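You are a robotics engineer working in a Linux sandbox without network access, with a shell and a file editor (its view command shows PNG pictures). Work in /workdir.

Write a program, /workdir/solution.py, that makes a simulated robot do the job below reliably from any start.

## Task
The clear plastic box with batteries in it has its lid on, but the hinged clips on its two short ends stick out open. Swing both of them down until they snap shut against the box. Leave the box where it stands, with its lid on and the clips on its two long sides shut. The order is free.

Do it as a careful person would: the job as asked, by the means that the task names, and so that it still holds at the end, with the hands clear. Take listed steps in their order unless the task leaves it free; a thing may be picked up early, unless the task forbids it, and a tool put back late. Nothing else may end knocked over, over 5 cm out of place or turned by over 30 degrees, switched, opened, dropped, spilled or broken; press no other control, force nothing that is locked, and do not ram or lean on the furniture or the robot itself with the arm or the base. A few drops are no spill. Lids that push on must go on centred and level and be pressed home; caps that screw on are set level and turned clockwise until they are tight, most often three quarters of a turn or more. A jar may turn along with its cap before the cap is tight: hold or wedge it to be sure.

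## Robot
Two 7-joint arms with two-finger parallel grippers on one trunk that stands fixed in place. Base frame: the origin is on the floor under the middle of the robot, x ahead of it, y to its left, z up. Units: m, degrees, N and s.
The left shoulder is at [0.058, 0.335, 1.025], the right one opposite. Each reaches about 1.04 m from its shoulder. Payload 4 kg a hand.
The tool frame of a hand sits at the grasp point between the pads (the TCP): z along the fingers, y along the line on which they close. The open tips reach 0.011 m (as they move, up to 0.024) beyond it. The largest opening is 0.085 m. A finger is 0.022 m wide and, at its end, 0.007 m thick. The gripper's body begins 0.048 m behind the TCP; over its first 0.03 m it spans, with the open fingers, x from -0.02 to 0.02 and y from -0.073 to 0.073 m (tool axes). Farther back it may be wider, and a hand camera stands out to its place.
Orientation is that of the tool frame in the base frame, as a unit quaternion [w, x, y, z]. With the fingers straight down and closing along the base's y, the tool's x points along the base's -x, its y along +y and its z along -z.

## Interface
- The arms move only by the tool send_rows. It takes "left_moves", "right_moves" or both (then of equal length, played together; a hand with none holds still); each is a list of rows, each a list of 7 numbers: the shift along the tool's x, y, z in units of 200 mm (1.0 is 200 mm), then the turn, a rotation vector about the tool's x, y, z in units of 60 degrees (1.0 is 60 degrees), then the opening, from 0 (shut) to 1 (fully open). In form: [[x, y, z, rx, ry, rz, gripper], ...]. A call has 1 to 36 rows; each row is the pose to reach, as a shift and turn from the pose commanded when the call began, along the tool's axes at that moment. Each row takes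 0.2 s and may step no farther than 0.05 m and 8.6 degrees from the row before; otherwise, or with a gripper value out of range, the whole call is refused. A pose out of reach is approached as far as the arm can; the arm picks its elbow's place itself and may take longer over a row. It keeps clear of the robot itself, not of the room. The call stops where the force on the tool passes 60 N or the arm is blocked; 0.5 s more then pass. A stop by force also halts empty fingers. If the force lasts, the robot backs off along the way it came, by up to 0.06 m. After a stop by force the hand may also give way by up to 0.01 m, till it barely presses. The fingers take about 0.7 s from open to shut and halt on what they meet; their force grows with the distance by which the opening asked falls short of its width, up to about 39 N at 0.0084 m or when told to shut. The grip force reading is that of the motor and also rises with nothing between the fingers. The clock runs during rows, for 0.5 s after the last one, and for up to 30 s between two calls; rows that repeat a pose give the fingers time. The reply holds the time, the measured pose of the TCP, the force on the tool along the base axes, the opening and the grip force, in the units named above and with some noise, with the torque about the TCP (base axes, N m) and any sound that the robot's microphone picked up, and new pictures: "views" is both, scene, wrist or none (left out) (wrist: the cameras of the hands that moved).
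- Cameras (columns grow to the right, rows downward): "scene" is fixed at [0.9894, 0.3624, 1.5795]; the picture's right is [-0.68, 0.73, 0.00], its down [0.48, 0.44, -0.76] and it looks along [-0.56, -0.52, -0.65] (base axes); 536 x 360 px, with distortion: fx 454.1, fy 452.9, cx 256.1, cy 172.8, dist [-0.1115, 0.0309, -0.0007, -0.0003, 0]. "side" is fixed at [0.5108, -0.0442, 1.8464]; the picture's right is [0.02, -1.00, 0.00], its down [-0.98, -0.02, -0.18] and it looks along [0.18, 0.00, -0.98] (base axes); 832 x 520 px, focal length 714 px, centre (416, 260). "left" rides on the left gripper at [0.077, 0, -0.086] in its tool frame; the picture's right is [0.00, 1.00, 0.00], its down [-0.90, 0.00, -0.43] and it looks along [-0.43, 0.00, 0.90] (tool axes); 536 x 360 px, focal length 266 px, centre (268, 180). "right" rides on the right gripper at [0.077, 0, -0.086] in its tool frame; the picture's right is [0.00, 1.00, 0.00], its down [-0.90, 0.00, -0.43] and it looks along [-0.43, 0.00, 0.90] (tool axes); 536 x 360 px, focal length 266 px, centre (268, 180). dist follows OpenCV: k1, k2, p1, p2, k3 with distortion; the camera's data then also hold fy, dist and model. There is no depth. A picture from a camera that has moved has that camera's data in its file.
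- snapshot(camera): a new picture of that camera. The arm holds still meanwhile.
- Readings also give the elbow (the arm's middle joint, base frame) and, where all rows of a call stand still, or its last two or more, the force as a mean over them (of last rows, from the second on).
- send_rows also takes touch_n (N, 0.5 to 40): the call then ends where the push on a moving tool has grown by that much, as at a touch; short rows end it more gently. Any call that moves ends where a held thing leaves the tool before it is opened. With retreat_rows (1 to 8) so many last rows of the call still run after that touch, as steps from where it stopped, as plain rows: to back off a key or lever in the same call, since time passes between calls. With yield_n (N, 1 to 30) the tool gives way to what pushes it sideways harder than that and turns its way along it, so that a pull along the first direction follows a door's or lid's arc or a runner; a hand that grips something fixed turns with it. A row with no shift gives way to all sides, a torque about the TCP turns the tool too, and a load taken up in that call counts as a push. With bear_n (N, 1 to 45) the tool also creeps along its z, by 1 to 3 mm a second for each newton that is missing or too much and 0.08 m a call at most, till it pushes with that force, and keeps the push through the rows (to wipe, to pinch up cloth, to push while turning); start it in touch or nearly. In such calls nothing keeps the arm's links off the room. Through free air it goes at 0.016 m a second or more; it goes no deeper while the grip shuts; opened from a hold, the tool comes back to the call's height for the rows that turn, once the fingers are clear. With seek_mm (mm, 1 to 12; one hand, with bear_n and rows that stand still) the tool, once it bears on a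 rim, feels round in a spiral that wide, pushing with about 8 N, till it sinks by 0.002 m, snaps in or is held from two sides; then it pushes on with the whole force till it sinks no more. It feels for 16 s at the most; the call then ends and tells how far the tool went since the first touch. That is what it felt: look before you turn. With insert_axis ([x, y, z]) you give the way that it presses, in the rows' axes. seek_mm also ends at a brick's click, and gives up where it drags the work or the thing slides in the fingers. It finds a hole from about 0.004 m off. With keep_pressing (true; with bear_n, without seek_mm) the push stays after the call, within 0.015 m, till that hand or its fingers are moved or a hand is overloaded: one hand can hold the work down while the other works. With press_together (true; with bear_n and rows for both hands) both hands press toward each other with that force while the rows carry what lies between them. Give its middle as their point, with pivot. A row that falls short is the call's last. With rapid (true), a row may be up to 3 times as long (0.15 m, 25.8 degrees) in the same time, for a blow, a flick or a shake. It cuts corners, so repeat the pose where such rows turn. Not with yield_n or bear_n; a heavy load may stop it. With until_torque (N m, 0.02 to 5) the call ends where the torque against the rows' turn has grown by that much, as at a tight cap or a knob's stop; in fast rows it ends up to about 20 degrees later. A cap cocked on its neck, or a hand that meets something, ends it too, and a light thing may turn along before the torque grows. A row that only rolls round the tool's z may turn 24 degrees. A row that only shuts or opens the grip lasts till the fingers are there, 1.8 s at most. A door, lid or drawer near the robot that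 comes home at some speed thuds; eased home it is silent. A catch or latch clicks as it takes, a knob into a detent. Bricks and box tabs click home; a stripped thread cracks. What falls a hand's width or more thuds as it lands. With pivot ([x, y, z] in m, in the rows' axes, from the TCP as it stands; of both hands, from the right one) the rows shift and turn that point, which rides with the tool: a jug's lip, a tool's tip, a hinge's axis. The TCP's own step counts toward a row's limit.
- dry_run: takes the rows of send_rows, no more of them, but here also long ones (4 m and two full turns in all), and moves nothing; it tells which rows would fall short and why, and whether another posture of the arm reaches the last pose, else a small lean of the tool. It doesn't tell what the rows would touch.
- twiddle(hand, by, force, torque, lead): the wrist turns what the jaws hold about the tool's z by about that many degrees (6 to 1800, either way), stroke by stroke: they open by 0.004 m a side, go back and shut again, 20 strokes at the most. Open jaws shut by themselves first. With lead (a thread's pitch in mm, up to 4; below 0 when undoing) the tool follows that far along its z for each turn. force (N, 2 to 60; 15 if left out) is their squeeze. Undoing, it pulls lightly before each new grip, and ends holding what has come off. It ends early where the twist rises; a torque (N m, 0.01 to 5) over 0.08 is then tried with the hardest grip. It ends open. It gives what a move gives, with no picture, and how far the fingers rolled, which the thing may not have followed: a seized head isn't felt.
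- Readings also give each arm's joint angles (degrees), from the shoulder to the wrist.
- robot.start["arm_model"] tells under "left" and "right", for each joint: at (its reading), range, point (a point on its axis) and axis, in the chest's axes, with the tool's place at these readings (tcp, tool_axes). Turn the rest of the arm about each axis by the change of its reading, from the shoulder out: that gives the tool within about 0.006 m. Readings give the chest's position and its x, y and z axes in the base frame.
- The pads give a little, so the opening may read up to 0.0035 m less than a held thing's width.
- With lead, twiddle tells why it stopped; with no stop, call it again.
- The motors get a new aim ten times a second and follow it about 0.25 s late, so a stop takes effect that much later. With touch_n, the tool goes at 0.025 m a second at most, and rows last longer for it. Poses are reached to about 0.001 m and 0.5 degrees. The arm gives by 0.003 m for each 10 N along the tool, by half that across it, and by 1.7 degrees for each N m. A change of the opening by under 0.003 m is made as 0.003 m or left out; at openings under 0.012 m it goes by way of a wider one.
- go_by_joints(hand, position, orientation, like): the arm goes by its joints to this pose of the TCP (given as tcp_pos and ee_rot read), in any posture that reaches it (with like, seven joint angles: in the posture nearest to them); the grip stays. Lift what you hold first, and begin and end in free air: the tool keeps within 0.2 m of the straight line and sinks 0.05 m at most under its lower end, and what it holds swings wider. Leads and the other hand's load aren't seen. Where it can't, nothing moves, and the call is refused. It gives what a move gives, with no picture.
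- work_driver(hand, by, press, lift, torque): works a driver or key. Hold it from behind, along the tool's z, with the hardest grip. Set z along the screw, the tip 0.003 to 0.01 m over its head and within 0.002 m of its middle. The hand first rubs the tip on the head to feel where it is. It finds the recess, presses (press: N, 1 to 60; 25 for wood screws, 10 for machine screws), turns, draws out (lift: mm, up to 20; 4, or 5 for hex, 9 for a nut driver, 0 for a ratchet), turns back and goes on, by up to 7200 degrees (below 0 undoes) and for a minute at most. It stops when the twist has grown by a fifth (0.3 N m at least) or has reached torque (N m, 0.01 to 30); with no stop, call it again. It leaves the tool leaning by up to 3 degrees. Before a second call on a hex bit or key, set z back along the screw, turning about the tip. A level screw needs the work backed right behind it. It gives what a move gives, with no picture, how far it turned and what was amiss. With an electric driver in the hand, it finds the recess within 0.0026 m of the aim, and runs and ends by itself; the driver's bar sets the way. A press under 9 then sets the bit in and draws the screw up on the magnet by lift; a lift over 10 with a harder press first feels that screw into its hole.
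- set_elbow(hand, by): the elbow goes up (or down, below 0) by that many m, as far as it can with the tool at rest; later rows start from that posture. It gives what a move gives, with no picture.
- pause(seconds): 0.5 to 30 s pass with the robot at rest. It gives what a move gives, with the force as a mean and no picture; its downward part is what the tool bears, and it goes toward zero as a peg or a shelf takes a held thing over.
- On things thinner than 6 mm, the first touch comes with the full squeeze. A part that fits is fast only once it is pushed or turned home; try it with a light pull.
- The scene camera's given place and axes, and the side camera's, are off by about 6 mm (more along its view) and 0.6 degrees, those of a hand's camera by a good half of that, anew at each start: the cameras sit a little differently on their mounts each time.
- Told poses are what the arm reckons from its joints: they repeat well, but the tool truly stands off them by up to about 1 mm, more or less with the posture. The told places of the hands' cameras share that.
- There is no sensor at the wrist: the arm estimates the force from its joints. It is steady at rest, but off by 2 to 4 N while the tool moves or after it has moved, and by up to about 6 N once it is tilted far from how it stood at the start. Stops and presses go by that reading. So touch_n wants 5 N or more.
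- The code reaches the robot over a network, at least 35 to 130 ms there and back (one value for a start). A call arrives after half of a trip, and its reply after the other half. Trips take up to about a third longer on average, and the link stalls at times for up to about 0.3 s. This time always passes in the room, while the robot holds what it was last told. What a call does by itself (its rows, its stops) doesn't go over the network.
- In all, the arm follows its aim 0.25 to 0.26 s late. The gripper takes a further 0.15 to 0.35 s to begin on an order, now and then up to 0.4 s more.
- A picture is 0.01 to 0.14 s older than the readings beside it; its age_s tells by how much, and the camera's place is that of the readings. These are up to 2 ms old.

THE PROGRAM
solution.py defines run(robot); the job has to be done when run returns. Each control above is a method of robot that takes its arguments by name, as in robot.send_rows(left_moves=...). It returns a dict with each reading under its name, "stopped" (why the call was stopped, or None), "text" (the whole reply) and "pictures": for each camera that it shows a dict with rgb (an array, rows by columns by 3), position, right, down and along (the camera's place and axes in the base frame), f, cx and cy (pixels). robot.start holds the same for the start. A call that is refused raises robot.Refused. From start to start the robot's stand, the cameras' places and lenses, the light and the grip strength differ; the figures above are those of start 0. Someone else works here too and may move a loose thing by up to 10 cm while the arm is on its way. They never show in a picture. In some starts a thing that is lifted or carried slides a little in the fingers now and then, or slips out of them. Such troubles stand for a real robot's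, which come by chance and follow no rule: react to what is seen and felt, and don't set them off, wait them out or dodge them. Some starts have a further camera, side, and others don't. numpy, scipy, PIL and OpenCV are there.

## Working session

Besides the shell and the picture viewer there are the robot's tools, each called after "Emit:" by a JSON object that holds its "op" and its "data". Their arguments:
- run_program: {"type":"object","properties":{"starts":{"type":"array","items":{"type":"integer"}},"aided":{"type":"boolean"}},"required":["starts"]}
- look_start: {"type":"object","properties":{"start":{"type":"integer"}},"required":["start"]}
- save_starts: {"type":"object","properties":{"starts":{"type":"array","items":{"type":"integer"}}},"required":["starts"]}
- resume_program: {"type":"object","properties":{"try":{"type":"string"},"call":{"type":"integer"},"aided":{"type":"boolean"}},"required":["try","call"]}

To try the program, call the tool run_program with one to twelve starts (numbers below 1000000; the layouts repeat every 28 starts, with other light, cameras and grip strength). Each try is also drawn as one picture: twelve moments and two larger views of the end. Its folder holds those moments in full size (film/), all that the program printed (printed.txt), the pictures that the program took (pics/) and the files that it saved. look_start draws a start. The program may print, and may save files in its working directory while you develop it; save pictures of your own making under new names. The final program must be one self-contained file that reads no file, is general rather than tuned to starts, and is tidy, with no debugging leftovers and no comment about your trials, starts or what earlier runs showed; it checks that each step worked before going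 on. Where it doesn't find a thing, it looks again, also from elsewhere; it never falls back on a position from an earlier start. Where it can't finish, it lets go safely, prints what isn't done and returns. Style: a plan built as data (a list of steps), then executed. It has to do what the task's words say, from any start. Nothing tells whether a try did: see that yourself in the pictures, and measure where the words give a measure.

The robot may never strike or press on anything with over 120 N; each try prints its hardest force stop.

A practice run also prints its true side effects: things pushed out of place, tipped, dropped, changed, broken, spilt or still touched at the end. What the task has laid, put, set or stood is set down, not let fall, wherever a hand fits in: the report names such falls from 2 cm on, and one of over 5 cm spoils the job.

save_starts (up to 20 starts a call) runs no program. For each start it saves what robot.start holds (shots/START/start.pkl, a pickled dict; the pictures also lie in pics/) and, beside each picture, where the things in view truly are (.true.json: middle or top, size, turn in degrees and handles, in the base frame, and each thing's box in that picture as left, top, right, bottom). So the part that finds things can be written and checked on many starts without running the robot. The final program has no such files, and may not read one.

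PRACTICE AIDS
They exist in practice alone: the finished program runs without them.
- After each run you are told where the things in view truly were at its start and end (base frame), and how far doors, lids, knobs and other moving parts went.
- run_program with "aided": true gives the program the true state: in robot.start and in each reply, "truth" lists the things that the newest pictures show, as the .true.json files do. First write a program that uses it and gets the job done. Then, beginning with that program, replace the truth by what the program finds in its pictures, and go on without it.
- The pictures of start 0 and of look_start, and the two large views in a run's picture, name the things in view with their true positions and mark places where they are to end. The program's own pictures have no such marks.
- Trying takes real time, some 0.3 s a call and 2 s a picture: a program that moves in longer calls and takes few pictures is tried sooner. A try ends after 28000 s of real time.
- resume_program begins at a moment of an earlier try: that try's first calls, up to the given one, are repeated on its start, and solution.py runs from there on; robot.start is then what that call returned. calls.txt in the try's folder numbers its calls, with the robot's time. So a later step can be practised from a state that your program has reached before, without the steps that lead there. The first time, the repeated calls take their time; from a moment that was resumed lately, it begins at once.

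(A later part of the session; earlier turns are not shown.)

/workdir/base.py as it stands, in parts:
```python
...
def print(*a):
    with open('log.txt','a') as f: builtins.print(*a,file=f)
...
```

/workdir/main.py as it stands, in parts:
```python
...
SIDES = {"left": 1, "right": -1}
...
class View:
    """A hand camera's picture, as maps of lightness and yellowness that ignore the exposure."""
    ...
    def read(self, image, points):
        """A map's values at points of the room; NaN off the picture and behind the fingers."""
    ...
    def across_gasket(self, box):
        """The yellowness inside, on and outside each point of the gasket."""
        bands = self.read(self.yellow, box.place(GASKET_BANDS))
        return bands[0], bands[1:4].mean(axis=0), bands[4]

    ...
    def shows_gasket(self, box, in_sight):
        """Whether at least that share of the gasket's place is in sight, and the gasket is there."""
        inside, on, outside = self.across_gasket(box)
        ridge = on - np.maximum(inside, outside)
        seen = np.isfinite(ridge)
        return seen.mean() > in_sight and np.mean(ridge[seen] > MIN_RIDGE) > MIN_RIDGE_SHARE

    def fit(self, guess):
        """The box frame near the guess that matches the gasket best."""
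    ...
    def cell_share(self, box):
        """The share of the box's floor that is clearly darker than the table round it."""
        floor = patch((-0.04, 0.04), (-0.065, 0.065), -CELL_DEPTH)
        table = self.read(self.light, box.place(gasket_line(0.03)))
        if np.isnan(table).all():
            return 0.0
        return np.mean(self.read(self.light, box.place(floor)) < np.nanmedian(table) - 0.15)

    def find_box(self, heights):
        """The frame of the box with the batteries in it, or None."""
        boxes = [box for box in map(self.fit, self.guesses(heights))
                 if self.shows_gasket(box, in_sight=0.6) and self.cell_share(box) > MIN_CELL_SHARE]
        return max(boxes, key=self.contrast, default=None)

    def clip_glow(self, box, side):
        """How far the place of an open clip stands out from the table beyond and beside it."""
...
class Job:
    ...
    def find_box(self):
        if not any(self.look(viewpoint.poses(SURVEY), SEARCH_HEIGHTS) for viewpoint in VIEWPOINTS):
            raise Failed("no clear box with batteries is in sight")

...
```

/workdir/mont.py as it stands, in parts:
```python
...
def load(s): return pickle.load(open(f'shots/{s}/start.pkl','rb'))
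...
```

```bash
cd /workdir && cat > t4.py <<'EOF'
import main as M, numpy as np, glob, json, cv2, sys
def pic(f):
    p={k:np.array(v) if isinstance(v,list) else v for k,v in json.load(open(f[:-4]+'.json')).items()}; p['rgb']=cv2.imread(f)[:,:,::-1]; return p
for r in sorted(glob.glob(sys.argv[1])):
    for cam in ('left','right'):
        b=None; out=[]
        for f in sorted(glob.glob(f'{r}/pics/*_{cam}.png'))[1:]:
            v=M.View(pic(f)); n=v.find_box([.989]); b=n if n is not None else b
            if b is None: out.append('none'); continue
            b2=v.fit(b); i,o,u=v.across_gasket(b2); rr=o-np.maximum(i,u); ok=np.isfinite(rr)
            out.append('%s%.2f/%.2f c%.2f g%+.2f'%('' if n is not None else '!',ok.mean(),(rr[ok]>.005).mean(),v.cell_share(b2),v.clip_glow(b2,M.SIDES[cam])))
        print(r[14:].ljust(7),cam[0],' | '.join(out))
EOF
python3 t4.py 'runs/010*' 2>/dev/null
```

```text
1001    l 1.00/1.00 c0.79 g+0.12 | 1.00/1.00 c0.68 g+0.18 | 0.67/1.00 c0.62 g-0.58 | 1.00/1.00 c0.70 g-0.04
1001    r 1.00/1.00 c0.57 g+0.16 | 1.00/1.00 c0.75 g+0.22 | 0.67/1.00 c0.71 g-0.54 | 1.00/1.00 c0.80 g-0.00
1002    l 1.00/0.93 c0.79 g+0.11 | 1.00/0.99 c0.77 g+0.20 | 0.70/0.99 c0.72 g+0.01 | 1.00/1.00 c0.80 g-0.05
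1002    r 1.00/1.00 c0.50 g+0.12 | 1.00/1.00 c0.67 g+0.21 | 0.67/1.00 c0.56 g-0.50 | 1.00/1.00 c0.66 g-0.00
1003    l 1.00/1.00 c0.78 g+0.12 | 1.00/1.00 c0.74 g+0.20 | 0.66/0.99 c0.66 g+0.33 | 1.00/1.00 c0.75 g-0.04
1003    r 1.00/1.00 c0.52 g+0.16 | 1.00/1.00 c0.74 g+0.24 | 0.67/1.00 c0.61 g-0.54 | 1.00/1.00 c0.78 g+0.00
2044    l 1.00/1.00 c0.73 g+0.11 | 1.00/1.00 c0.62 g+0.15 | 0.66/1.00 c0.55 g+0.32 | 1.00/1.00 c0.64 g-0.05
2044    r 1.00/1.00 c0.51 g+0.18 | 1.00/1.00 c0.78 g+0.27 | 0.69/1.00 c0.72 g-0.48 | 1.00/1.00 c0.80 g+0.01
2045    l 1.00/1.00 c0.60 g+0.09 | 1.00/1.00 c0.69 g+0.13 | 0.68/1.00 c0.52 g+0.27 | 1.00/1.00 c0.67 g-0.05
2045    r 1.00/1.00 c0.66 g+0.20 | 1.00/1.00 c0.82 g+0.33 | 0.69/1.00 c0.77 g+0.28 | 1.00/1.00 c0.82 g-0.03
2046    l 1.00/1.00 c0.58 g+0.11 | 1.00/1.00 c0.62 g+0.17 | 0.68/1.00 c0.56 g+0.29 | 1.00/1.00 c0.62 g-0.04
2046    r 1.00/1.00 c0.52 g+0.15 | 1.00/1.00 c0.74 g+0.28 | 0.68/1.00 c0.64 g+0.04 | 1.00/1.00 c0.77 g+0.01
31407   l 1.00/0.98 c0.80 g+0.18 | 1.00/1.00 c0.85 g+0.19 | 0.68/1.00 c0.74 g+0.32 | 1.00/1.00 c0.84 g-0.03
31407   r 1.00/0.98 c0.68 g+0.06 | 1.00/1.00 c0.75 g+0.11 | 0.67/1.00 c0.67 g-0.59 | 1.00/1.00 c0.75 g-0.02
31408   l 1.00/1.00 c0.63 g+0.13 | 1.00/1.00 c0.67 g+0.17 | 0.67/1.00 c0.60 g+0.14 | 1.00/1.00 c0.66 g-0.05
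31408   r 1.00/0.95 c0.50 g+0.15 | 1.00/1.00 c0.71 g+0.24 | 0.67/1.00 c0.58 g-0.51 | 1.00/1.00 c0.75 g+0.01
31409   l 1.00/1.00 c0.59 g+0.12 | 1.00/1.00 c0.66 g+0.16 | 0.66/1.00 c0.52 g+0.28 | 1.00/1.00 c0.67 g-0.06
31409   r 1.00/1.00 c0.54 g+0.18 | 1.00/1.00 c0.80 g+0.27 | 0.69/1.00 c0.72 g-0.48 | 1.00/1.00 c0.82 g+0.00
500010  l 1.00/0.98 c0.71 g+0.15 | 1.00/1.00 c0.68 g+0.16 | 0.67/0.99 c0.61 g+0.25 | 1.00/1.00 c0.69 g-0.04
500010  r 1.00/0.98 c0.47 g+0.12 | 1.00/1.00 c0.70 g+0.16 | 0.72/1.00 c0.66 g-0.54 | 1.00/1.00 c0.71 g-0.03
500011  l 1.00/1.00 c0.59 g+0.10 | 1.00/1.00 c0.58 g+0.16 | 0.70/1.00 c0.55 g+0.33 | 1.00/1.00 c0.55 g-0.05
500011  r 1.00/1.00 c0.52 g+0.20 | 1.00/1.00 c0.77 g+0.32 | 0.64/1.00 c0.59 g+0.32 | 1.00/1.00 c0.81 g-0.02
500012  l 1.00/1.00 c0.79 g+0.18 | 1.00/1.00 c0.84 g+0.22 | 0.68/0.97 c0.74 g+0.34 | 1.00/1.00 c0.84 g-0.05
500012  r 1.00/0.91 c0.63 g+0.09 | 1.00/1.00 c0.72 g+0.14 | 0.68/1.00 c0.64 g-0.57 | 1.00/1.00 c0.73 g-0.01
```

```bash
cd /workdir && python3 - <<'EOF'
s=open('main.py').read()
old='"""Whether at least that share of the gasket\'s place is in sight, and the gasket is there."""'
new='"""Whether that share of the gasket\'s place is in sight, and the gasket is there."""'
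assert old in s
open('main.py','w').write(s.replace(old,new))
EOF
cp main.py solution.py && awk 'length>100{print FILENAME": "FNR": "length}' solution.py; python3 -c "import solution; print('ok')"
```

```text
ok
```

Emit:
{"op": "run_program", "data": {"starts": [117,263,4810,7725,15538,66021,90214,123457,287650,404119,777003,999871]}}

```text
start 117: the program ran to its end; ended at 46 s after 11 calls; force stops 0; side effects: none; picture: runs/011_start117/film.png
truly, at the start (base frame, m): new battery box left clip middle [0.75, 0.096, 0.988], turned to 80.0 degrees (shut 0.0, open 95.0); new battery box right clip middle [0.75, -0.097, 0.988], turned to 80.0 degrees (shut 0.0, open 95.0); new battery box front clip middle [0.693, 0.0, 0.979], turned to -0.0 degrees (shut 0.0, open 95.0); new battery middle [0.736, 0.044, 0.945], turned 0.0 degrees; new battery middle [0.741, 0.059, 0.945], turned 0.0 degrees; new battery middle [0.735, 0.029, 0.945], turned 180.0 degrees; new battery middle [0.736, 0.015, 0.945], turned 0.0 degrees; new battery box lid middle [0.75, 0.0, 0.987], turned -90.0 degrees; new battery middle [0.734, -0.015, 0.945], turned 0.0 degrees; new battery middle [0.747, -0.008, 0.957], turned 0.0 degrees; new battery box middle [0.75, 0.0, 0.961], turned -90.0 degrees; new battery middle [0.735, -0.03, 0.945], turned 180.0 degrees; new battery middle [0.752, 0.0, 0.945], turned 0.0 degrees; new battery middle [0.734, -0.044, 0.945], turned 0.0 degrees; new battery middle [0.74, -0.059, 0.945], turned 0.0 degrees; new battery box back clip middle [0.807, 0.0, 0.979], turned to -0.0 degrees (shut 0.0, open 95.0)
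truly, at the end (base frame, m): new battery box left clip middle [0.75, 0.088, 0.979], turned to -0.0 degrees (shut 0.0, open 95.0); new battery box right clip middle [0.751, -0.085, 0.979], turned to -0.0 degrees (shut 0.0, open 95.0); new battery box front clip middle [0.694, 0.001, 0.979], turned to -0.0 degrees (shut 0.0, open 95.0); new battery middle [0.741, 0.06, 0.945], turned 0.0 degrees; new battery box lid middle [0.75, 0.002, 0.987], turned -90.0 degrees; new battery middle [0.741, -0.057, 0.945], turned 0.0 degrees; new battery middle [0.736, 0.046, 0.945], turned 0.0 degrees; new battery middle [0.735, -0.043, 0.945], turned 0.0 degrees; new battery middle [0.735, 0.031, 0.945], turned -180.0 degrees; new battery middle [0.736, -0.028, 0.945], turned -180.0 degrees; new battery middle [0.736, 0.016, 0.945], turned 0.0 degrees; new battery middle [0.735, -0.013, 0.945], turned 0.0 degrees; new battery middle [0.747, -0.006, 0.957], turned 0.0 degrees; new battery box middle [0.75, 0.002, 0.961], turned -90.0 degrees; new battery middle [0.752, 0.002, 0.945], turned 0.0 degrees; new battery box back clip middle [0.807, 0.002, 0.979], turned to -0.0 degrees (shut 0.0, open 95.0)
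truly, parts that move: new battery box left clip turns from 0 (shut) to 95 (open) degrees: 80 at the start, -0 to 80 on the way, -0 at the end; new battery box right clip turns from 0 (shut) to 95 (open) degrees: 80 at the start, 0 to 80 on the way, -0 at the end; new battery box front clip turns from 0 (shut) to 95 (open) degrees: -0 at the start, -0 to -0 on the way, -0 at the end; new battery box back clip turns from 0 (shut) to 95 (open) degrees: -0 at the start, -0 to -0 on the way, -0 at the end
Both end clips are shut.

start 263: the program ran to its end; ended at 47 s after 11 calls; force stops 0; side effects: none; picture: runs/011_start263/film.png
truly, at the start (base frame, m): new battery box left clip middle [0.75, 0.096, 0.988], turned to 80.0 degrees (shut 0.0, open 95.0); new battery box right clip middle [0.75, -0.097, 0.988], turned to 80.0 degrees (shut 0.0, open 95.0); new battery box front clip middle [0.693, 0.0, 0.979], turned to -0.0 degrees (shut 0.0, open 95.0); new battery middle [0.741, 0.059, 0.945], turned 0.0 degrees; new battery middle [0.736, 0.044, 0.945], turned 0.0 degrees; new battery middle [0.735, 0.029, 0.945], turned 180.0 degrees; new battery middle [0.736, 0.015, 0.945], turned 0.0 degrees; new battery box lid middle [0.75, 0.0, 0.987], turned -90.0 degrees; new battery middle [0.734, -0.015, 0.945], turned 0.0 degrees; new battery middle [0.747, -0.008, 0.957], turned 0.0 degrees; new battery box middle [0.75, 0.0, 0.961], turned -90.0 degrees; new battery middle [0.752, 0.0, 0.945], turned 0.0 degrees; new battery middle [0.735, -0.03, 0.945], turned 180.0 degrees; new battery middle [0.734, -0.044, 0.945], turned 0.0 degrees; new battery middle [0.74, -0.059, 0.945], turned 0.0 degrees; new battery box back clip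 middle [0.807, 0.0, 0.979], turned to -0.0 degrees (shut 0.0, open 95.0)
truly, at the end (base frame, m): new battery box left clip middle [0.75, 0.087, 0.979], turned to -0.0 degrees (shut 0.0, open 95.0); new battery box right clip middle [0.751, -0.087, 0.979], turned to -0.0 degrees (shut 0.0, open 95.0); new battery box front clip middle [0.694, 0.0, 0.979], turned to -0.0 degrees (shut 0.0, open 95.0); new battery middle [0.741, -0.059, 0.945], turned 0.0 degrees; new battery middle [0.741, 0.059, 0.945], turned 0.0 degrees; new battery middle [0.735, -0.044, 0.945], turned 0.0 degrees; new battery box lid middle [0.751, 0.0, 0.987], turned -90.0 degrees; new battery middle [0.736, 0.044, 0.945], turned 0.0 degrees; new battery middle [0.735, 0.029, 0.945], turned -180.0 degrees; new battery middle [0.736, -0.029, 0.945], turned -180.0 degrees; new battery middle [0.735, -0.015, 0.945], turned 0.0 degrees; new battery middle [0.736, 0.015, 0.945], turned 0.0 degrees; new battery middle [0.748, -0.008, 0.957], turned 0.0 degrees; new battery box middle [0.751, 0.0, 0.961], turned -90.0 degrees; new battery middle [0.752, 0.0, 0.945], turned 0.0 degrees; new battery box back clip middle [0.807, 0.0, 0.979], turned to -0.0 degrees (shut 0.0, open 95.0)
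truly, parts that move: new battery box left clip turns from 0 (shut) to 95 (open) degrees: 80 at the start, -0 to 80 on the way, -0 at the end; new battery box right clip turns from 0 (shut) to 95 (open) degrees: 80 at the start, -0 to 80 on the way, -0 at the end; new battery box front clip turns from 0 (shut) to 95 (open) degrees: -0 at the start, -0 to -0 on the way, -0 at the end; new battery box back clip turns from 0 (shut) to 95 (open) degrees: -0 at the start, -0 to -0 on the way, -0 at the end
Both end clips are shut.

start 4810: the program ran to its end; ended at 46 s after 11 calls; force stops 0; side effects: none; picture: runs/011_start4810/film.png
truly, at the start (base frame, m): new battery box left clip middle [0.75, 0.096, 0.988], turned to 80.0 degrees (shut 0.0, open 95.0); new battery box right clip middle [0.75, -0.097, 0.988], turned to 80.0 degrees (shut 0.0, open 95.0); new battery box front clip middle [0.693, 0.0, 0.979], turned to -0.0 degrees (shut 0.0, open 95.0); new battery middle [0.741, 0.059, 0.945], turned 0.0 degrees; new battery middle [0.736, 0.044, 0.945], turned 0.0 degrees; new battery middle [0.735, 0.029, 0.945], turned 180.0 degrees; new battery middle [0.736, 0.015, 0.945], turned 0.0 degrees; new battery box lid middle [0.75, 0.0, 0.987], turned -90.0 degrees; new battery middle [0.734, -0.015, 0.945], turned 0.0 degrees; new battery middle [0.747, -0.008, 0.957], turned 0.0 degrees; new battery box middle [0.75, 0.0, 0.961], turned -90.0 degrees; new battery middle [0.74, -0.059, 0.945], turned 0.0 degrees; new battery middle [0.734, -0.044, 0.945], turned 0.0 degrees; new battery middle [0.752, 0.0, 0.945], turned 0.0 degrees; new battery middle [0.735, -0.03, 0.945], turned 180.0 degrees; new battery box back clip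 middle [0.807, 0.0, 0.979], turned to -0.0 degrees (shut 0.0, open 95.0)
truly, at the end (base frame, m): new battery box left clip middle [0.751, 0.09, 0.979], turned to -0.0 degrees (shut 0.0, open 95.0); new battery box right clip middle [0.75, -0.084, 0.979], turned to -0.0 degrees (shut 0.0, open 95.0); new battery box front clip middle [0.694, 0.003, 0.979], turned to -0.0 degrees (shut 0.0, open 95.0); new battery middle [0.741, 0.062, 0.945], turned 0.0 degrees; new battery box lid middle [0.751, 0.003, 0.987], turned -90.0 degrees; new battery middle [0.736, 0.047, 0.945], turned 0.0 degrees; new battery middle [0.741, -0.056, 0.945], turned 0.0 degrees; new battery middle [0.735, -0.041, 0.945], turned 0.0 degrees; new battery middle [0.735, 0.032, 0.945], turned 180.0 degrees; new battery middle [0.736, -0.027, 0.945], turned 180.0 degrees; new battery middle [0.736, 0.018, 0.945], turned 0.0 degrees; new battery middle [0.735, -0.012, 0.945], turned 0.0 degrees; new battery middle [0.747, -0.004, 0.957], turned 0.0 degrees; new battery box middle [0.751, 0.003, 0.961], turned -90.0 degrees; new battery middle [0.752, 0.003, 0.945], turned 0.0 degrees; new battery box back clip middle [0.807, 0.003, 0.979], turned to -0.0 degrees (shut 0.0, open 95.0)
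truly, parts that move: new battery box left clip turns from 0 (shut) to 95 (open) degrees: 80 at the start, -0 to 80 on the way, -0 at the end; new battery box right clip turns from 0 (shut) to 95 (open) degrees: 80 at the start, 0 to 80 on the way, -0 at the end; new battery box front clip turns from 0 (shut) to 95 (open) degrees: -0 at the start, -0 to -0 on the way, -0 at the end; new battery box back clip turns from 0 (shut) to 95 (open) degrees: -0 at the start, -0 to -0 on the way, -0 at the end
Both end clips are shut.

start 7725: the program ran to its end; ended at 46 s after 11 calls; force stops 0; side effects: none; picture: runs/011_start7725/film.png
truly, at the start (base frame, m): new battery box left clip middle [0.75, 0.096, 0.988], turned to 80.0 degrees (shut 0.0, open 95.0); new battery box right clip middle [0.75, -0.097, 0.988], turned to 80.0 degrees (shut 0.0, open 95.0); new battery box front clip middle [0.693, 0.0, 0.979], turned to -0.0 degrees (shut 0.0, open 95.0); new battery middle [0.734, -0.044, 0.945], turned 0.0 degrees; new battery middle [0.74, -0.059, 0.945], turned 0.0 degrees; new battery middle [0.735, -0.03, 0.945], turned 180.0 degrees; new battery box lid middle [0.75, 0.0, 0.987], turned -90.0 degrees; new battery middle [0.734, -0.015, 0.945], turned 0.0 degrees; new battery middle [0.747, -0.008, 0.957], turned 0.0 degrees; new battery middle [0.736, 0.015, 0.945], turned 0.0 degrees; new battery box middle [0.75, 0.0, 0.961], turned -90.0 degrees; new battery middle [0.735, 0.029, 0.945], turned 180.0 degrees; new battery middle [0.752, 0.0, 0.945], turned 0.0 degrees; new battery middle [0.736, 0.044, 0.945], turned 0.0 degrees; new battery middle [0.741, 0.059, 0.945], turned 0.0 degrees; new battery box back clip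 middle [0.807, 0.0, 0.979], turned to -0.0 degrees (shut 0.0, open 95.0)
truly, at the end (base frame, m): new battery box left clip middle [0.751, 0.088, 0.979], turned to -0.0 degrees (shut 0.0, open 95.0); new battery box right clip middle [0.75, -0.086, 0.979], turned to -0.0 degrees (shut 0.0, open 95.0); new battery box front clip middle [0.694, 0.001, 0.979], turned to -0.0 degrees (shut 0.0, open 95.0); new battery middle [0.741, 0.06, 0.945], turned 0.0 degrees; new battery middle [0.741, -0.058, 0.945], turned 0.0 degrees; new battery box lid middle [0.75, 0.001, 0.987], turned -90.0 degrees; new battery middle [0.736, 0.045, 0.945], turned 0.0 degrees; new battery middle [0.735, -0.043, 0.945], turned 0.0 degrees; new battery middle [0.735, 0.031, 0.945], turned 180.0 degrees; new battery middle [0.736, -0.028, 0.945], turned 180.0 degrees; new battery middle [0.736, 0.016, 0.945], turned 0.0 degrees; new battery middle [0.735, -0.014, 0.945], turned 0.0 degrees; new battery middle [0.747, -0.006, 0.957], turned 0.0 degrees; new battery box middle [0.75, 0.001, 0.961], turned -90.0 degrees; new battery middle [0.752, 0.001, 0.945], turned 0.0 degrees; new battery box back clip middle [0.807, 0.001, 0.979], turned to -0.0 degrees (shut 0.0, open 95.0)
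truly, parts that move: new battery box left clip turns from 0 (shut) to 95 (open) degrees: 80 at the start, -0 to 80 on the way, -0 at the end; new battery box right clip turns from 0 (shut) to 95 (open) degrees: 80 at the start, -0 to 80 on the way, -0 at the end; new battery box front clip turns from 0 (shut) to 95 (open) degrees: -0 at the start, -0 to -0 on the way, -0 at the end; new battery box back clip turns from 0 (shut) to 95 (open) degrees: -0 at the start, -0 to -0 on the way, -0 at the end
Both end clips are shut.

start 15538: the program ran to its end; ended at 46 s after 11 calls; force stops 0; side effects: none; picture: runs/011_start15538/film.png
truly, at the start (base frame, m): new battery box left clip middle [0.75, 0.096, 0.988], turned to 80.0 degrees (shut 0.0, open 95.0); new battery box right clip middle [0.75, -0.097, 0.988], turned to 80.0 degrees (shut 0.0, open 95.0); new battery box front clip middle [0.693, 0.0, 0.979], turned to -0.0 degrees (shut 0.0, open 95.0); new battery middle [0.741, 0.059, 0.945], turned 0.0 degrees; new battery middle [0.736, 0.044, 0.945], turned 0.0 degrees; new battery middle [0.735, 0.029, 0.945], turned 180.0 degrees; new battery box lid middle [0.75, 0.0, 0.987], turned -90.0 degrees; new battery middle [0.736, 0.015, 0.945], turned 0.0 degrees; new battery middle [0.74, -0.059, 0.945], turned 0.0 degrees; new battery middle [0.734, -0.044, 0.945], turned 0.0 degrees; new battery middle [0.734, -0.015, 0.945], turned 0.0 degrees; new battery middle [0.747, -0.008, 0.957], turned 0.0 degrees; new battery box middle [0.75, 0.0, 0.961], turned -90.0 degrees; new battery middle [0.735, -0.03, 0.945], turned 180.0 degrees; new battery middle [0.752, 0.0, 0.945], turned 0.0 degrees; new battery box back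 clip middle [0.807, 0.0, 0.979], turned to -0.0 degrees (shut 0.0, open 95.0)
truly, at the end (base frame, m): new battery box left clip middle [0.75, 0.086, 0.979], turned to -0.0 degrees (shut 0.0, open 95.0); new battery box right clip middle [0.75, -0.088, 0.979], turned to -0.0 degrees (shut 0.0, open 95.0); new battery box front clip middle [0.694, -0.001, 0.979], turned to -0.0 degrees (shut 0.0, open 95.0); new battery middle [0.741, 0.058, 0.945], turned 0.0 degrees; new battery middle [0.741, -0.06, 0.945], turned 0.0 degrees; new battery middle [0.735, -0.045, 0.945], turned 0.0 degrees; new battery box lid middle [0.75, -0.001, 0.987], turned -90.0 degrees; new battery middle [0.736, 0.043, 0.945], turned 0.0 degrees; new battery middle [0.735, 0.029, 0.945], turned -180.0 degrees; new battery middle [0.736, -0.03, 0.945], turned -180.0 degrees; new battery middle [0.735, -0.016, 0.945], turned 0.0 degrees; new battery middle [0.736, 0.014, 0.945], turned 0.0 degrees; new battery middle [0.747, -0.008, 0.957], turned 0.0 degrees; new battery box middle [0.75, -0.001, 0.961], turned -90.0 degrees; new battery middle [0.752, -0.001, 0.945], turned 0.0 degrees; new battery box back clip middle [0.807, -0.001, 0.979], turned to -0.0 degrees (shut 0.0, open 95.0)
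truly, parts that move: new battery box left clip turns from 0 (shut) to 95 (open) degrees: 80 at the start, -0 to 80 on the way, -0 at the end; new battery box right clip turns from 0 (shut) to 95 (open) degrees: 80 at the start, -0 to 80 on the way, -0 at the end; new battery box front clip turns from 0 (shut) to 95 (open) degrees: -0 at the start, -0 to -0 on the way, -0 at the end; new battery box back clip turns from 0 (shut) to 95 (open) degrees: -0 at the start, -0 to -0 on the way, -0 at the end
Both end clips are shut.

start 66021: the program ran to its end; ended at 47 s after 11 calls; force stops 0; side effects: none; picture: runs/011_start66021/film.png
truly, at the start (base frame, m): new battery box left clip middle [0.75, 0.096, 0.988], turned to 80.0 degrees (shut 0.0, open 95.0); new battery box right clip middle [0.75, -0.097, 0.988], turned to 80.0 degrees (shut 0.0, open 95.0); new battery box front clip middle [0.693, 0.0, 0.979], turned to -0.0 degrees (shut 0.0, open 95.0); new battery middle [0.736, 0.044, 0.945], turned 0.0 degrees; new battery middle [0.741, 0.059, 0.945], turned 0.0 degrees; new battery middle [0.735, 0.029, 0.945], turned 180.0 degrees; new battery box lid middle [0.75, 0.0, 0.987], turned -90.0 degrees; new battery middle [0.736, 0.015, 0.945], turned 0.0 degrees; new battery middle [0.734, -0.015, 0.945], turned 0.0 degrees; new battery middle [0.747, -0.008, 0.957], turned 0.0 degrees; new battery box middle [0.75, 0.0, 0.961], turned -90.0 degrees; new battery middle [0.735, -0.03, 0.945], turned 180.0 degrees; new battery middle [0.752, 0.0, 0.945], turned 0.0 degrees; new battery middle [0.734, -0.044, 0.945], turned 0.0 degrees; new battery middle [0.74, -0.059, 0.945], turned 0.0 degrees; new battery box back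 clip middle [0.807, 0.0, 0.979], turned to -0.0 degrees (shut 0.0, open 95.0)
truly, at the end (base frame, m): new battery box left clip middle [0.751, 0.088, 0.979], turned to -0.0 degrees (shut 0.0, open 95.0); new battery box right clip middle [0.751, -0.085, 0.979], turned to -0.0 degrees (shut 0.0, open 95.0); new battery box front clip middle [0.694, 0.001, 0.979], turned to -0.0 degrees (shut 0.0, open 95.0); new battery middle [0.741, 0.06, 0.945], turned 0.0 degrees; new battery box lid middle [0.751, 0.001, 0.987], turned -90.0 degrees; new battery middle [0.741, -0.057, 0.945], turned 0.0 degrees; new battery middle [0.736, 0.046, 0.945], turned 0.0 degrees; new battery middle [0.735, -0.043, 0.945], turned 0.0 degrees; new battery middle [0.735, 0.031, 0.945], turned 180.0 degrees; new battery middle [0.736, -0.028, 0.945], turned 180.0 degrees; new battery middle [0.736, 0.016, 0.945], turned 0.0 degrees; new battery middle [0.735, -0.013, 0.945], turned 0.0 degrees; new battery middle [0.748, -0.006, 0.957], turned 0.0 degrees; new battery box middle [0.751, 0.001, 0.961], turned -90.0 degrees; new battery middle [0.752, 0.002, 0.945], turned 0.0 degrees; new battery box back clip middle [0.807, 0.001, 0.979], turned to -0.0 degrees (shut 0.0, open 95.0)
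truly, parts that move: new battery box left clip turns from 0 (shut) to 95 (open) degrees: 80 at the start, -0 to 80 on the way, -0 at the end; new battery box right clip turns from 0 (shut) to 95 (open) degrees: 80 at the start, 0 to 80 on the way, -0 at the end; new battery box front clip turns from 0 (shut) to 95 (open) degrees: -0 at the start, -0 to -0 on the way, -0 at the end; new battery box back clip turns from 0 (shut) to 95 (open) degrees: -0 at the start, -0 to -0 on the way, -0 at the end
Both end clips are shut.

start 90214: the program ran to its end; ended at 46 s after 11 calls; force stops 0; side effects: none; picture: runs/011_start90214/film.png
truly, at the start (base frame, m): new battery box left clip middle [0.75, 0.096, 0.988], turned to 80.0 degrees (shut 0.0, open 95.0); new battery box right clip middle [0.75, -0.096, 0.988], turned to 80.0 degrees (shut 0.0, open 95.0); new battery box front clip middle [0.693, 0.0, 0.979], turned to -0.0 degrees (shut 0.0, open 95.0); new battery middle [0.735, 0.044, 0.945], turned 0.0 degrees; new battery middle [0.74, 0.059, 0.945], turned 0.0 degrees; new battery middle [0.734, 0.029, 0.945], turned 180.0 degrees; new battery middle [0.735, 0.015, 0.945], turned 0.0 degrees; new battery box lid middle [0.75, 0.0, 0.987], turned -90.0 degrees; new battery middle [0.734, -0.015, 0.945], turned 0.0 degrees; new battery middle [0.747, -0.007, 0.957], turned 0.0 degrees; new battery box middle [0.75, 0.0, 0.961], turned -90.0 degrees; new battery middle [0.752, 0.0, 0.945], turned 0.0 degrees; new battery middle [0.735, -0.029, 0.945], turned -180.0 degrees; new battery middle [0.734, -0.044, 0.945], turned 0.0 degrees; new battery middle [0.74, -0.059, 0.945], turned 0.0 degrees; new battery box back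 clip middle [0.807, 0.0, 0.979], turned to -0.0 degrees (shut 0.0, open 95.0)
truly, at the end (base frame, m): new battery box left clip middle [0.75, 0.086, 0.979], turned to -0.0 degrees (shut 0.0, open 95.0); new battery box right clip middle [0.751, -0.087, 0.979], turned to -0.0 degrees (shut 0.0, open 95.0); new battery box front clip middle [0.694, 0.0, 0.979], turned to -0.0 degrees (shut 0.0, open 95.0); new battery middle [0.741, -0.059, 0.945], turned 0.0 degrees; new battery middle [0.741, 0.058, 0.945], turned 0.0 degrees; new battery middle [0.735, -0.045, 0.945], turned 0.0 degrees; new battery box lid middle [0.75, 0.0, 0.987], turned -90.0 degrees; new battery middle [0.736, 0.044, 0.945], turned 0.0 degrees; new battery middle [0.736, -0.03, 0.945], turned -180.0 degrees; new battery middle [0.735, 0.029, 0.945], turned -180.0 degrees; new battery middle [0.735, -0.015, 0.945], turned 0.0 degrees; new battery middle [0.736, 0.014, 0.945], turned 0.0 degrees; new battery middle [0.747, -0.008, 0.957], turned 0.0 degrees; new battery box middle [0.75, 0.0, 0.961], turned -90.0 degrees; new battery middle [0.752, 0.0, 0.945], turned 0.0 degrees; new battery box back clip middle [0.807, 0.0, 0.979], turned to -0.0 degrees (shut 0.0, open 95.0)
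truly, parts that move: new battery box left clip turns from 0 (shut) to 95 (open) degrees: 80 at the start, -0 to 80 on the way, -0 at the end; new battery box right clip turns from 0 (shut) to 95 (open) degrees: 80 at the start, -0 to 80 on the way, -0 at the end; new battery box front clip turns from 0 (shut) to 95 (open) degrees: -0 at the start, -0 to -0 on the way, -0 at the end; new battery box back clip turns from 0 (shut) to 95 (open) degrees: -0 at the start, -0 to -0 on the way, -0 at the end
Both end clips are shut.

start 123457: the program ran to its end; ended at 47 s after 11 calls; force stops 0; side effects: none; picture: runs/011_start123457/film.png
truly, at the start (base frame, m): new battery box left clip middle [0.75, 0.096, 0.988], turned to 80.0 degrees (shut 0.0, open 95.0); new battery box right clip middle [0.75, -0.097, 0.988], turned to 80.0 degrees (shut 0.0, open 95.0); new battery box front clip middle [0.693, 0.0, 0.979], turned to -0.0 degrees (shut 0.0, open 95.0); new battery middle [0.734, -0.044, 0.945], turned 0.0 degrees; new battery middle [0.74, -0.059, 0.945], turned 0.0 degrees; new battery middle [0.735, -0.03, 0.945], turned 180.0 degrees; new battery middle [0.734, -0.015, 0.945], turned 0.0 degrees; new battery box lid middle [0.75, 0.0, 0.987], turned -90.0 degrees; new battery middle [0.747, -0.008, 0.957], turned 0.0 degrees; new battery middle [0.736, 0.015, 0.945], turned 0.0 degrees; new battery box middle [0.75, 0.0, 0.961], turned -90.0 degrees; new battery middle [0.735, 0.029, 0.945], turned 180.0 degrees; new battery middle [0.752, 0.0, 0.945], turned 0.0 degrees; new battery middle [0.736, 0.044, 0.945], turned 0.0 degrees; new battery middle [0.741, 0.059, 0.945], turned 0.0 degrees; new battery box back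 clip middle [0.807, 0.0, 0.979], turned to -0.0 degrees (shut 0.0, open 95.0)
truly, at the end (base frame, m): new battery box left clip middle [0.75, 0.088, 0.979], turned to -0.0 degrees (shut 0.0, open 95.0); new battery box right clip middle [0.751, -0.085, 0.979], turned to -0.0 degrees (shut 0.0, open 95.0); new battery box front clip middle [0.694, 0.001, 0.979], turned to -0.0 degrees (shut 0.0, open 95.0); new battery middle [0.741, 0.06, 0.945], turned 0.0 degrees; new battery box lid middle [0.751, 0.002, 0.987], turned -90.0 degrees; new battery middle [0.736, 0.046, 0.945], turned 0.0 degrees; new battery middle [0.741, -0.057, 0.945], turned 0.0 degrees; new battery middle [0.735, -0.043, 0.945], turned 0.0 degrees; new battery middle [0.735, 0.031, 0.945], turned -180.0 degrees; new battery middle [0.736, -0.028, 0.945], turned -180.0 degrees; new battery middle [0.736, 0.016, 0.945], turned 0.0 degrees; new battery middle [0.735, -0.013, 0.945], turned 0.0 degrees; new battery middle [0.748, -0.006, 0.957], turned 0.0 degrees; new battery box middle [0.751, 0.002, 0.961], turned -90.0 degrees; new battery middle [0.752, 0.002, 0.945], turned 0.0 degrees; new battery box back clip middle [0.807, 0.002, 0.979], turned to -0.0 degrees (shut 0.0, open 95.0)
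truly, parts that move: new battery box left clip turns from 0 (shut) to 95 (open) degrees: 80 at the start, -0 to 80 on the way, -0 at the end; new battery box right clip turns from 0 (shut) to 95 (open) degrees: 80 at the start, -0 to 80 on the way, -0 at the end; new battery box front clip turns from 0 (shut) to 95 (open) degrees: -0 at the start, -0 to -0 on the way, -0 at the end; new battery box back clip turns from 0 (shut) to 95 (open) degrees: -0 at the start, -0 to -0 on the way, -0 at the end
Both end clips are shut.

start 287650: the program ran to its end; ended at 47 s after 11 calls; force stops 0; side effects: none; picture: runs/011_start287650/film.png
truly, at the start (base frame, m): new battery box left clip middle [0.75, 0.046, 0.988], turned to 80.0 degrees (shut 0.0, open 95.0); new battery box right clip middle [0.75, -0.147, 0.988], turned to 80.0 degrees (shut 0.0, open 95.0); new battery box front clip middle [0.693, -0.05, 0.979], turned to -0.0 degrees (shut 0.0, open 95.0); new battery middle [0.741, 0.009, 0.945], turned 0.0 degrees; new battery middle [0.735, -0.006, 0.945], turned 0.0 degrees; new battery middle [0.734, -0.021, 0.945], turned 180.0 degrees; new battery middle [0.735, -0.035, 0.945], turned 0.0 degrees; new battery box lid middle [0.75, -0.05, 0.987], turned -90.0 degrees; new battery middle [0.734, -0.065, 0.945], turned 0.0 degrees; new battery middle [0.747, -0.058, 0.957], turned 0.0 degrees; new battery box middle [0.75, -0.05, 0.961], turned -90.0 degrees; new battery middle [0.751, -0.05, 0.945], turned 0.0 degrees; new battery middle [0.735, -0.08, 0.945], turned 180.0 degrees; new battery middle [0.734, -0.094, 0.945], turned 0.0 degrees; new battery middle [0.74, -0.109, 0.945], turned 0.0 degrees; new battery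 box back clip middle [0.807, -0.05, 0.979], turned to -0.0 degrees (shut 0.0, open 95.0)
truly, at the end (base frame, m): new battery box left clip middle [0.751, 0.039, 0.979], turned to -0.0 degrees (shut 0.0, open 95.0); new battery box right clip middle [0.751, -0.134, 0.979], turned to -0.0 degrees (shut 0.0, open 95.0); new battery box front clip middle [0.694, -0.048, 0.979], turned to -0.0 degrees (shut 0.0, open 95.0); new battery box lid middle [0.751, -0.048, 0.987], turned -90.0 degrees; new battery middle [0.735, -0.092, 0.945], turned 0.0 degrees; new battery middle [0.741, -0.107, 0.945], turned 0.0 degrees; new battery middle [0.736, -0.077, 0.945], turned 180.0 degrees; new battery middle [0.735, -0.063, 0.945], turned 0.0 degrees; new battery middle [0.748, -0.055, 0.957], turned 0.0 degrees; new battery box middle [0.751, -0.048, 0.961], turned -90.0 degrees; new battery middle [0.736, -0.033, 0.945], turned 0.0 degrees; new battery middle [0.752, -0.048, 0.945], turned 0.0 degrees; new battery middle [0.735, -0.018, 0.945], turned 180.0 degrees; new battery middle [0.736, -0.004, 0.945], turned 0.0 degrees; new battery middle [0.741, 0.011, 0.945], turned 0.0 degrees; new battery box back clip middle [0.807, -0.048, 0.979], turned to -0.0 degrees (shut 0.0, open 95.0)
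truly, parts that move: new battery box left clip turns from 0 (shut) to 95 (open) degrees: 80 at the start, -0 to 80 on the way, -0 at the end; new battery box right clip turns from 0 (shut) to 95 (open) degrees: 80 at the start, 0 to 80 on the way, -0 at the end; new battery box front clip turns from 0 (shut) to 95 (open) degrees: -0 at the start, -0 to -0 on the way, -0 at the end; new battery box back clip turns from 0 (shut) to 95 (open) degrees: -0 at the start, -0 to -0 on the way, -0 at the end
Both end clips are shut.

start 404119: the program ran to its end; ended at 45 s after 11 calls; force stops 0; side effects: none; picture: runs/011_start404119/film.png
truly, at the start (base frame, m): new battery box left clip middle [0.75, 0.096, 0.988], turned to 80.0 degrees (shut 0.0, open 95.0); new battery box right clip middle [0.75, -0.097, 0.988], turned to 80.0 degrees (shut 0.0, open 95.0); new battery box front clip middle [0.693, 0.0, 0.979], turned to -0.0 degrees (shut 0.0, open 95.0); new battery middle [0.734, -0.044, 0.945], turned 0.0 degrees; new battery middle [0.74, -0.059, 0.945], turned 0.0 degrees; new battery middle [0.735, -0.03, 0.945], turned 180.0 degrees; new battery box lid middle [0.75, 0.0, 0.987], turned -90.0 degrees; new battery middle [0.734, -0.015, 0.945], turned 0.0 degrees; new battery middle [0.747, -0.008, 0.957], turned 0.0 degrees; new battery middle [0.736, 0.015, 0.945], turned 0.0 degrees; new battery box middle [0.75, 0.0, 0.961], turned -90.0 degrees; new battery middle [0.735, 0.029, 0.945], turned 180.0 degrees; new battery middle [0.752, 0.0, 0.945], turned 0.0 degrees; new battery middle [0.736, 0.044, 0.945], turned 0.0 degrees; new battery middle [0.741, 0.059, 0.945], turned 0.0 degrees; new battery box back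 clip middle [0.807, 0.0, 0.979], turned to -0.0 degrees (shut 0.0, open 95.0)
truly, at the end (base frame, m): new battery box left clip middle [0.751, 0.086, 0.979], turned to -0.0 degrees (shut 0.0, open 95.0); new battery box right clip middle [0.75, -0.087, 0.979], turned to -0.0 degrees (shut 0.0, open 95.0); new battery box front clip middle [0.694, -0.001, 0.979], turned to -0.0 degrees (shut 0.0, open 95.0); new battery middle [0.741, -0.059, 0.945], turned 0.0 degrees; new battery middle [0.735, -0.045, 0.945], turned 0.0 degrees; new battery middle [0.741, 0.058, 0.945], turned 0.0 degrees; new battery box lid middle [0.75, -0.001, 0.987], turned -90.0 degrees; new battery middle [0.736, 0.043, 0.945], turned 0.0 degrees; new battery middle [0.736, -0.03, 0.945], turned 180.0 degrees; new battery middle [0.735, 0.029, 0.945], turned 180.0 degrees; new battery middle [0.735, -0.016, 0.945], turned 0.0 degrees; new battery middle [0.736, 0.014, 0.945], turned 0.0 degrees; new battery middle [0.747, -0.008, 0.957], turned 0.0 degrees; new battery box middle [0.75, -0.001, 0.961], turned -90.0 degrees; new battery middle [0.752, -0.001, 0.945], turned 0.0 degrees; new battery box back clip middle [0.807, -0.001, 0.979], turned to -0.0 degrees (shut 0.0, open 95.0)
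truly, parts that move: new battery box left clip turns from 0 (shut) to 95 (open) degrees: 80 at the start, 0 to 80 on the way, -0 at the end; new battery box right clip turns from 0 (shut) to 95 (open) degrees: 80 at the start, -0 to 80 on the way, -0 at the end; new battery box front clip turns from 0 (shut) to 95 (open) degrees: -0 at the start, -0 to -0 on the way, -0 at the end; new battery box back clip turns from 0 (shut) to 95 (open) degrees: -0 at the start, -0 to -0 on the way, -0 at the end
Both end clips are shut.

start 777003: the program ran to its end; ended at 47 s after 11 calls; force stops 0; side effects: none; picture: runs/011_start777003/film.png
truly, at the start (base frame, m): new battery box left clip middle [0.75, 0.046, 0.988], turned to 80.0 degrees (shut 0.0, open 95.0); new battery box right clip middle [0.75, -0.146, 0.988], turned to 80.0 degrees (shut 0.0, open 95.0); new battery box front clip middle [0.693, -0.05, 0.979], turned to -0.0 degrees (shut 0.0, open 95.0); new battery middle [0.74, 0.009, 0.945], turned 0.0 degrees; new battery middle [0.735, -0.006, 0.945], turned 0.0 degrees; new battery middle [0.734, -0.021, 0.945], turned 180.0 degrees; new battery middle [0.735, -0.035, 0.945], turned 0.0 degrees; new battery box lid middle [0.75, -0.05, 0.987], turned -90.0 degrees; new battery box middle [0.75, -0.05, 0.961], turned -90.0 degrees; new battery middle [0.747, -0.057, 0.957], turned 0.0 degrees; new battery middle [0.734, -0.065, 0.945], turned 0.0 degrees; new battery middle [0.752, -0.05, 0.945], turned 0.0 degrees
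truly, at the end (base frame, m): new battery box left clip middle [0.75, 0.035, 0.979], turned to -0.0 degrees (shut 0.0, open 95.0); new battery box right clip middle [0.75, -0.138, 0.979], turned to -0.0 degrees (shut 0.0, open 95.0); new battery box front clip middle [0.694, -0.051, 0.979], turned to -0.0 degrees (shut 0.0, open 95.0); new battery box lid middle [0.75, -0.052, 0.987], turned -90.0 degrees; new battery middle [0.735, -0.095, 0.945], turned 0.0 degrees; new battery middle [0.741, -0.11, 0.945], turned 0.0 degrees; new battery middle [0.736, -0.081, 0.945], turned 180.0 degrees; new battery middle [0.735, -0.066, 0.945], turned 0.0 degrees; new battery middle [0.747, -0.059, 0.957], turned 0.0 degrees; new battery box middle [0.75, -0.052, 0.961], turned -90.0 degrees; new battery middle [0.736, -0.037, 0.945], turned 0.0 degrees; new battery middle [0.735, -0.022, 0.945], turned 180.0 degrees; new battery middle [0.752, -0.051, 0.945], turned 0.0 degrees; new battery middle [0.736, -0.007, 0.945], turned 0.0 degrees; new battery middle [0.741, 0.008, 0.945], turned 0.0 degrees; new battery box back clip middle [0.807, -0.052, 0.979], turned to -0.0 degrees (shut 0.0, open 95.0)
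truly, parts that move: new battery box left clip turns from 0 (shut) to 95 (open) degrees: 80 at the start, -0 to 80 on the way, -0 at the end; new battery box right clip turns from 0 (shut) to 95 (open) degrees: 80 at the start, -0 to 80 on the way, -0 at the end; new battery box front clip turns from 0 (shut) to 95 (open) degrees: -0 at the start, -0 to -0 on the way, -0 at the end; new battery box back clip turns from 0 (shut) to 95 (open) degrees: -0 at the start, -0 to -0 on the way, -0 at the end
Both end clips are shut.

start 999871: the program ran to its end; ended at 47 s after 11 calls; force stops 0; side effects: none; picture: runs/011_start999871/film.png
truly, at the start (base frame, m): new battery box left clip middle [0.75, 0.146, 0.988], turned to 80.0 degrees (shut 0.0, open 95.0); new battery box right clip middle [0.75, -0.047, 0.988], turned to 80.0 degrees (shut 0.0, open 95.0); new battery box front clip middle [0.693, 0.05, 0.979], turned to -0.0 degrees (shut 0.0, open 95.0); new battery middle [0.74, -0.009, 0.945], turned 0.0 degrees; new battery middle [0.735, 0.006, 0.945], turned 0.0 degrees; new battery middle [0.736, 0.02, 0.945], turned 180.0 degrees; new battery middle [0.735, 0.035, 0.945], turned 0.0 degrees; new battery box lid middle [0.75, 0.05, 0.987], turned -90.0 degrees; new battery middle [0.747, 0.042, 0.957], turned 0.0 degrees; new battery box middle [0.75, 0.05, 0.961], turned -90.0 degrees; new battery middle [0.736, 0.065, 0.945], turned 0.0 degrees; new battery middle [0.752, 0.05, 0.945], turned 0.0 degrees; new battery middle [0.735, 0.079, 0.945], turned 180.0 degrees; new battery middle [0.736, 0.094, 0.945], turned 0.0 degrees; new battery middle [0.741, 0.109, 0.945], turned 0.0 degrees
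truly, at the end (base frame, m): new battery box left clip middle [0.751, 0.136, 0.979], turned to -0.0 degrees (shut 0.0, open 95.0); new battery box right clip middle [0.751, -0.037, 0.979], turned to -0.0 degrees (shut 0.0, open 95.0); new battery box front clip middle [0.694, 0.05, 0.979], turned to -0.0 degrees (shut 0.0, open 95.0); new battery box lid middle [0.751, 0.049, 0.987], turned -90.0 degrees; new battery middle [0.737, 0.094, 0.945], turned 0.0 degrees; new battery middle [0.742, 0.108, 0.945], turned 0.0 degrees; new battery middle [0.736, 0.079, 0.945], turned 180.0 degrees; new battery middle [0.737, 0.064, 0.945], turned 0.0 degrees; new battery middle [0.748, 0.042, 0.957], turned 0.0 degrees; new battery box middle [0.751, 0.049, 0.961], turned -90.0 degrees; new battery middle [0.736, 0.035, 0.945], turned 0.0 degrees; new battery middle [0.753, 0.05, 0.945], turned 0.0 degrees; new battery middle [0.736, 0.02, 0.945], turned 180.0 degrees; new battery middle [0.735, 0.005, 0.945], turned 0.0 degrees; new battery middle [0.741, -0.009, 0.945], turned 0.0 degrees; new battery box back clip middle [0.808, 0.049, 0.979], turned to -0.0 degrees (shut 0.0, open 95.0)
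truly, parts that move: new battery box left clip turns from 0 (shut) to 95 (open) degrees: 80 at the start, -0 to 80 on the way, -0 at the end; new battery box right clip turns from 0 (shut) to 95 (open) degrees: 80 at the start, -0 to 80 on the way, -0 at the end; new battery box front clip turns from 0 (shut) to 95 (open) degrees: -0 at the start, -0 to -0 on the way, -0 at the end; new battery box back clip turns from 0 (shut) to 95 (open) degrees: -0 at the start, -0 to -0 on the way, -0 at the end
Both end clips are shut.
```

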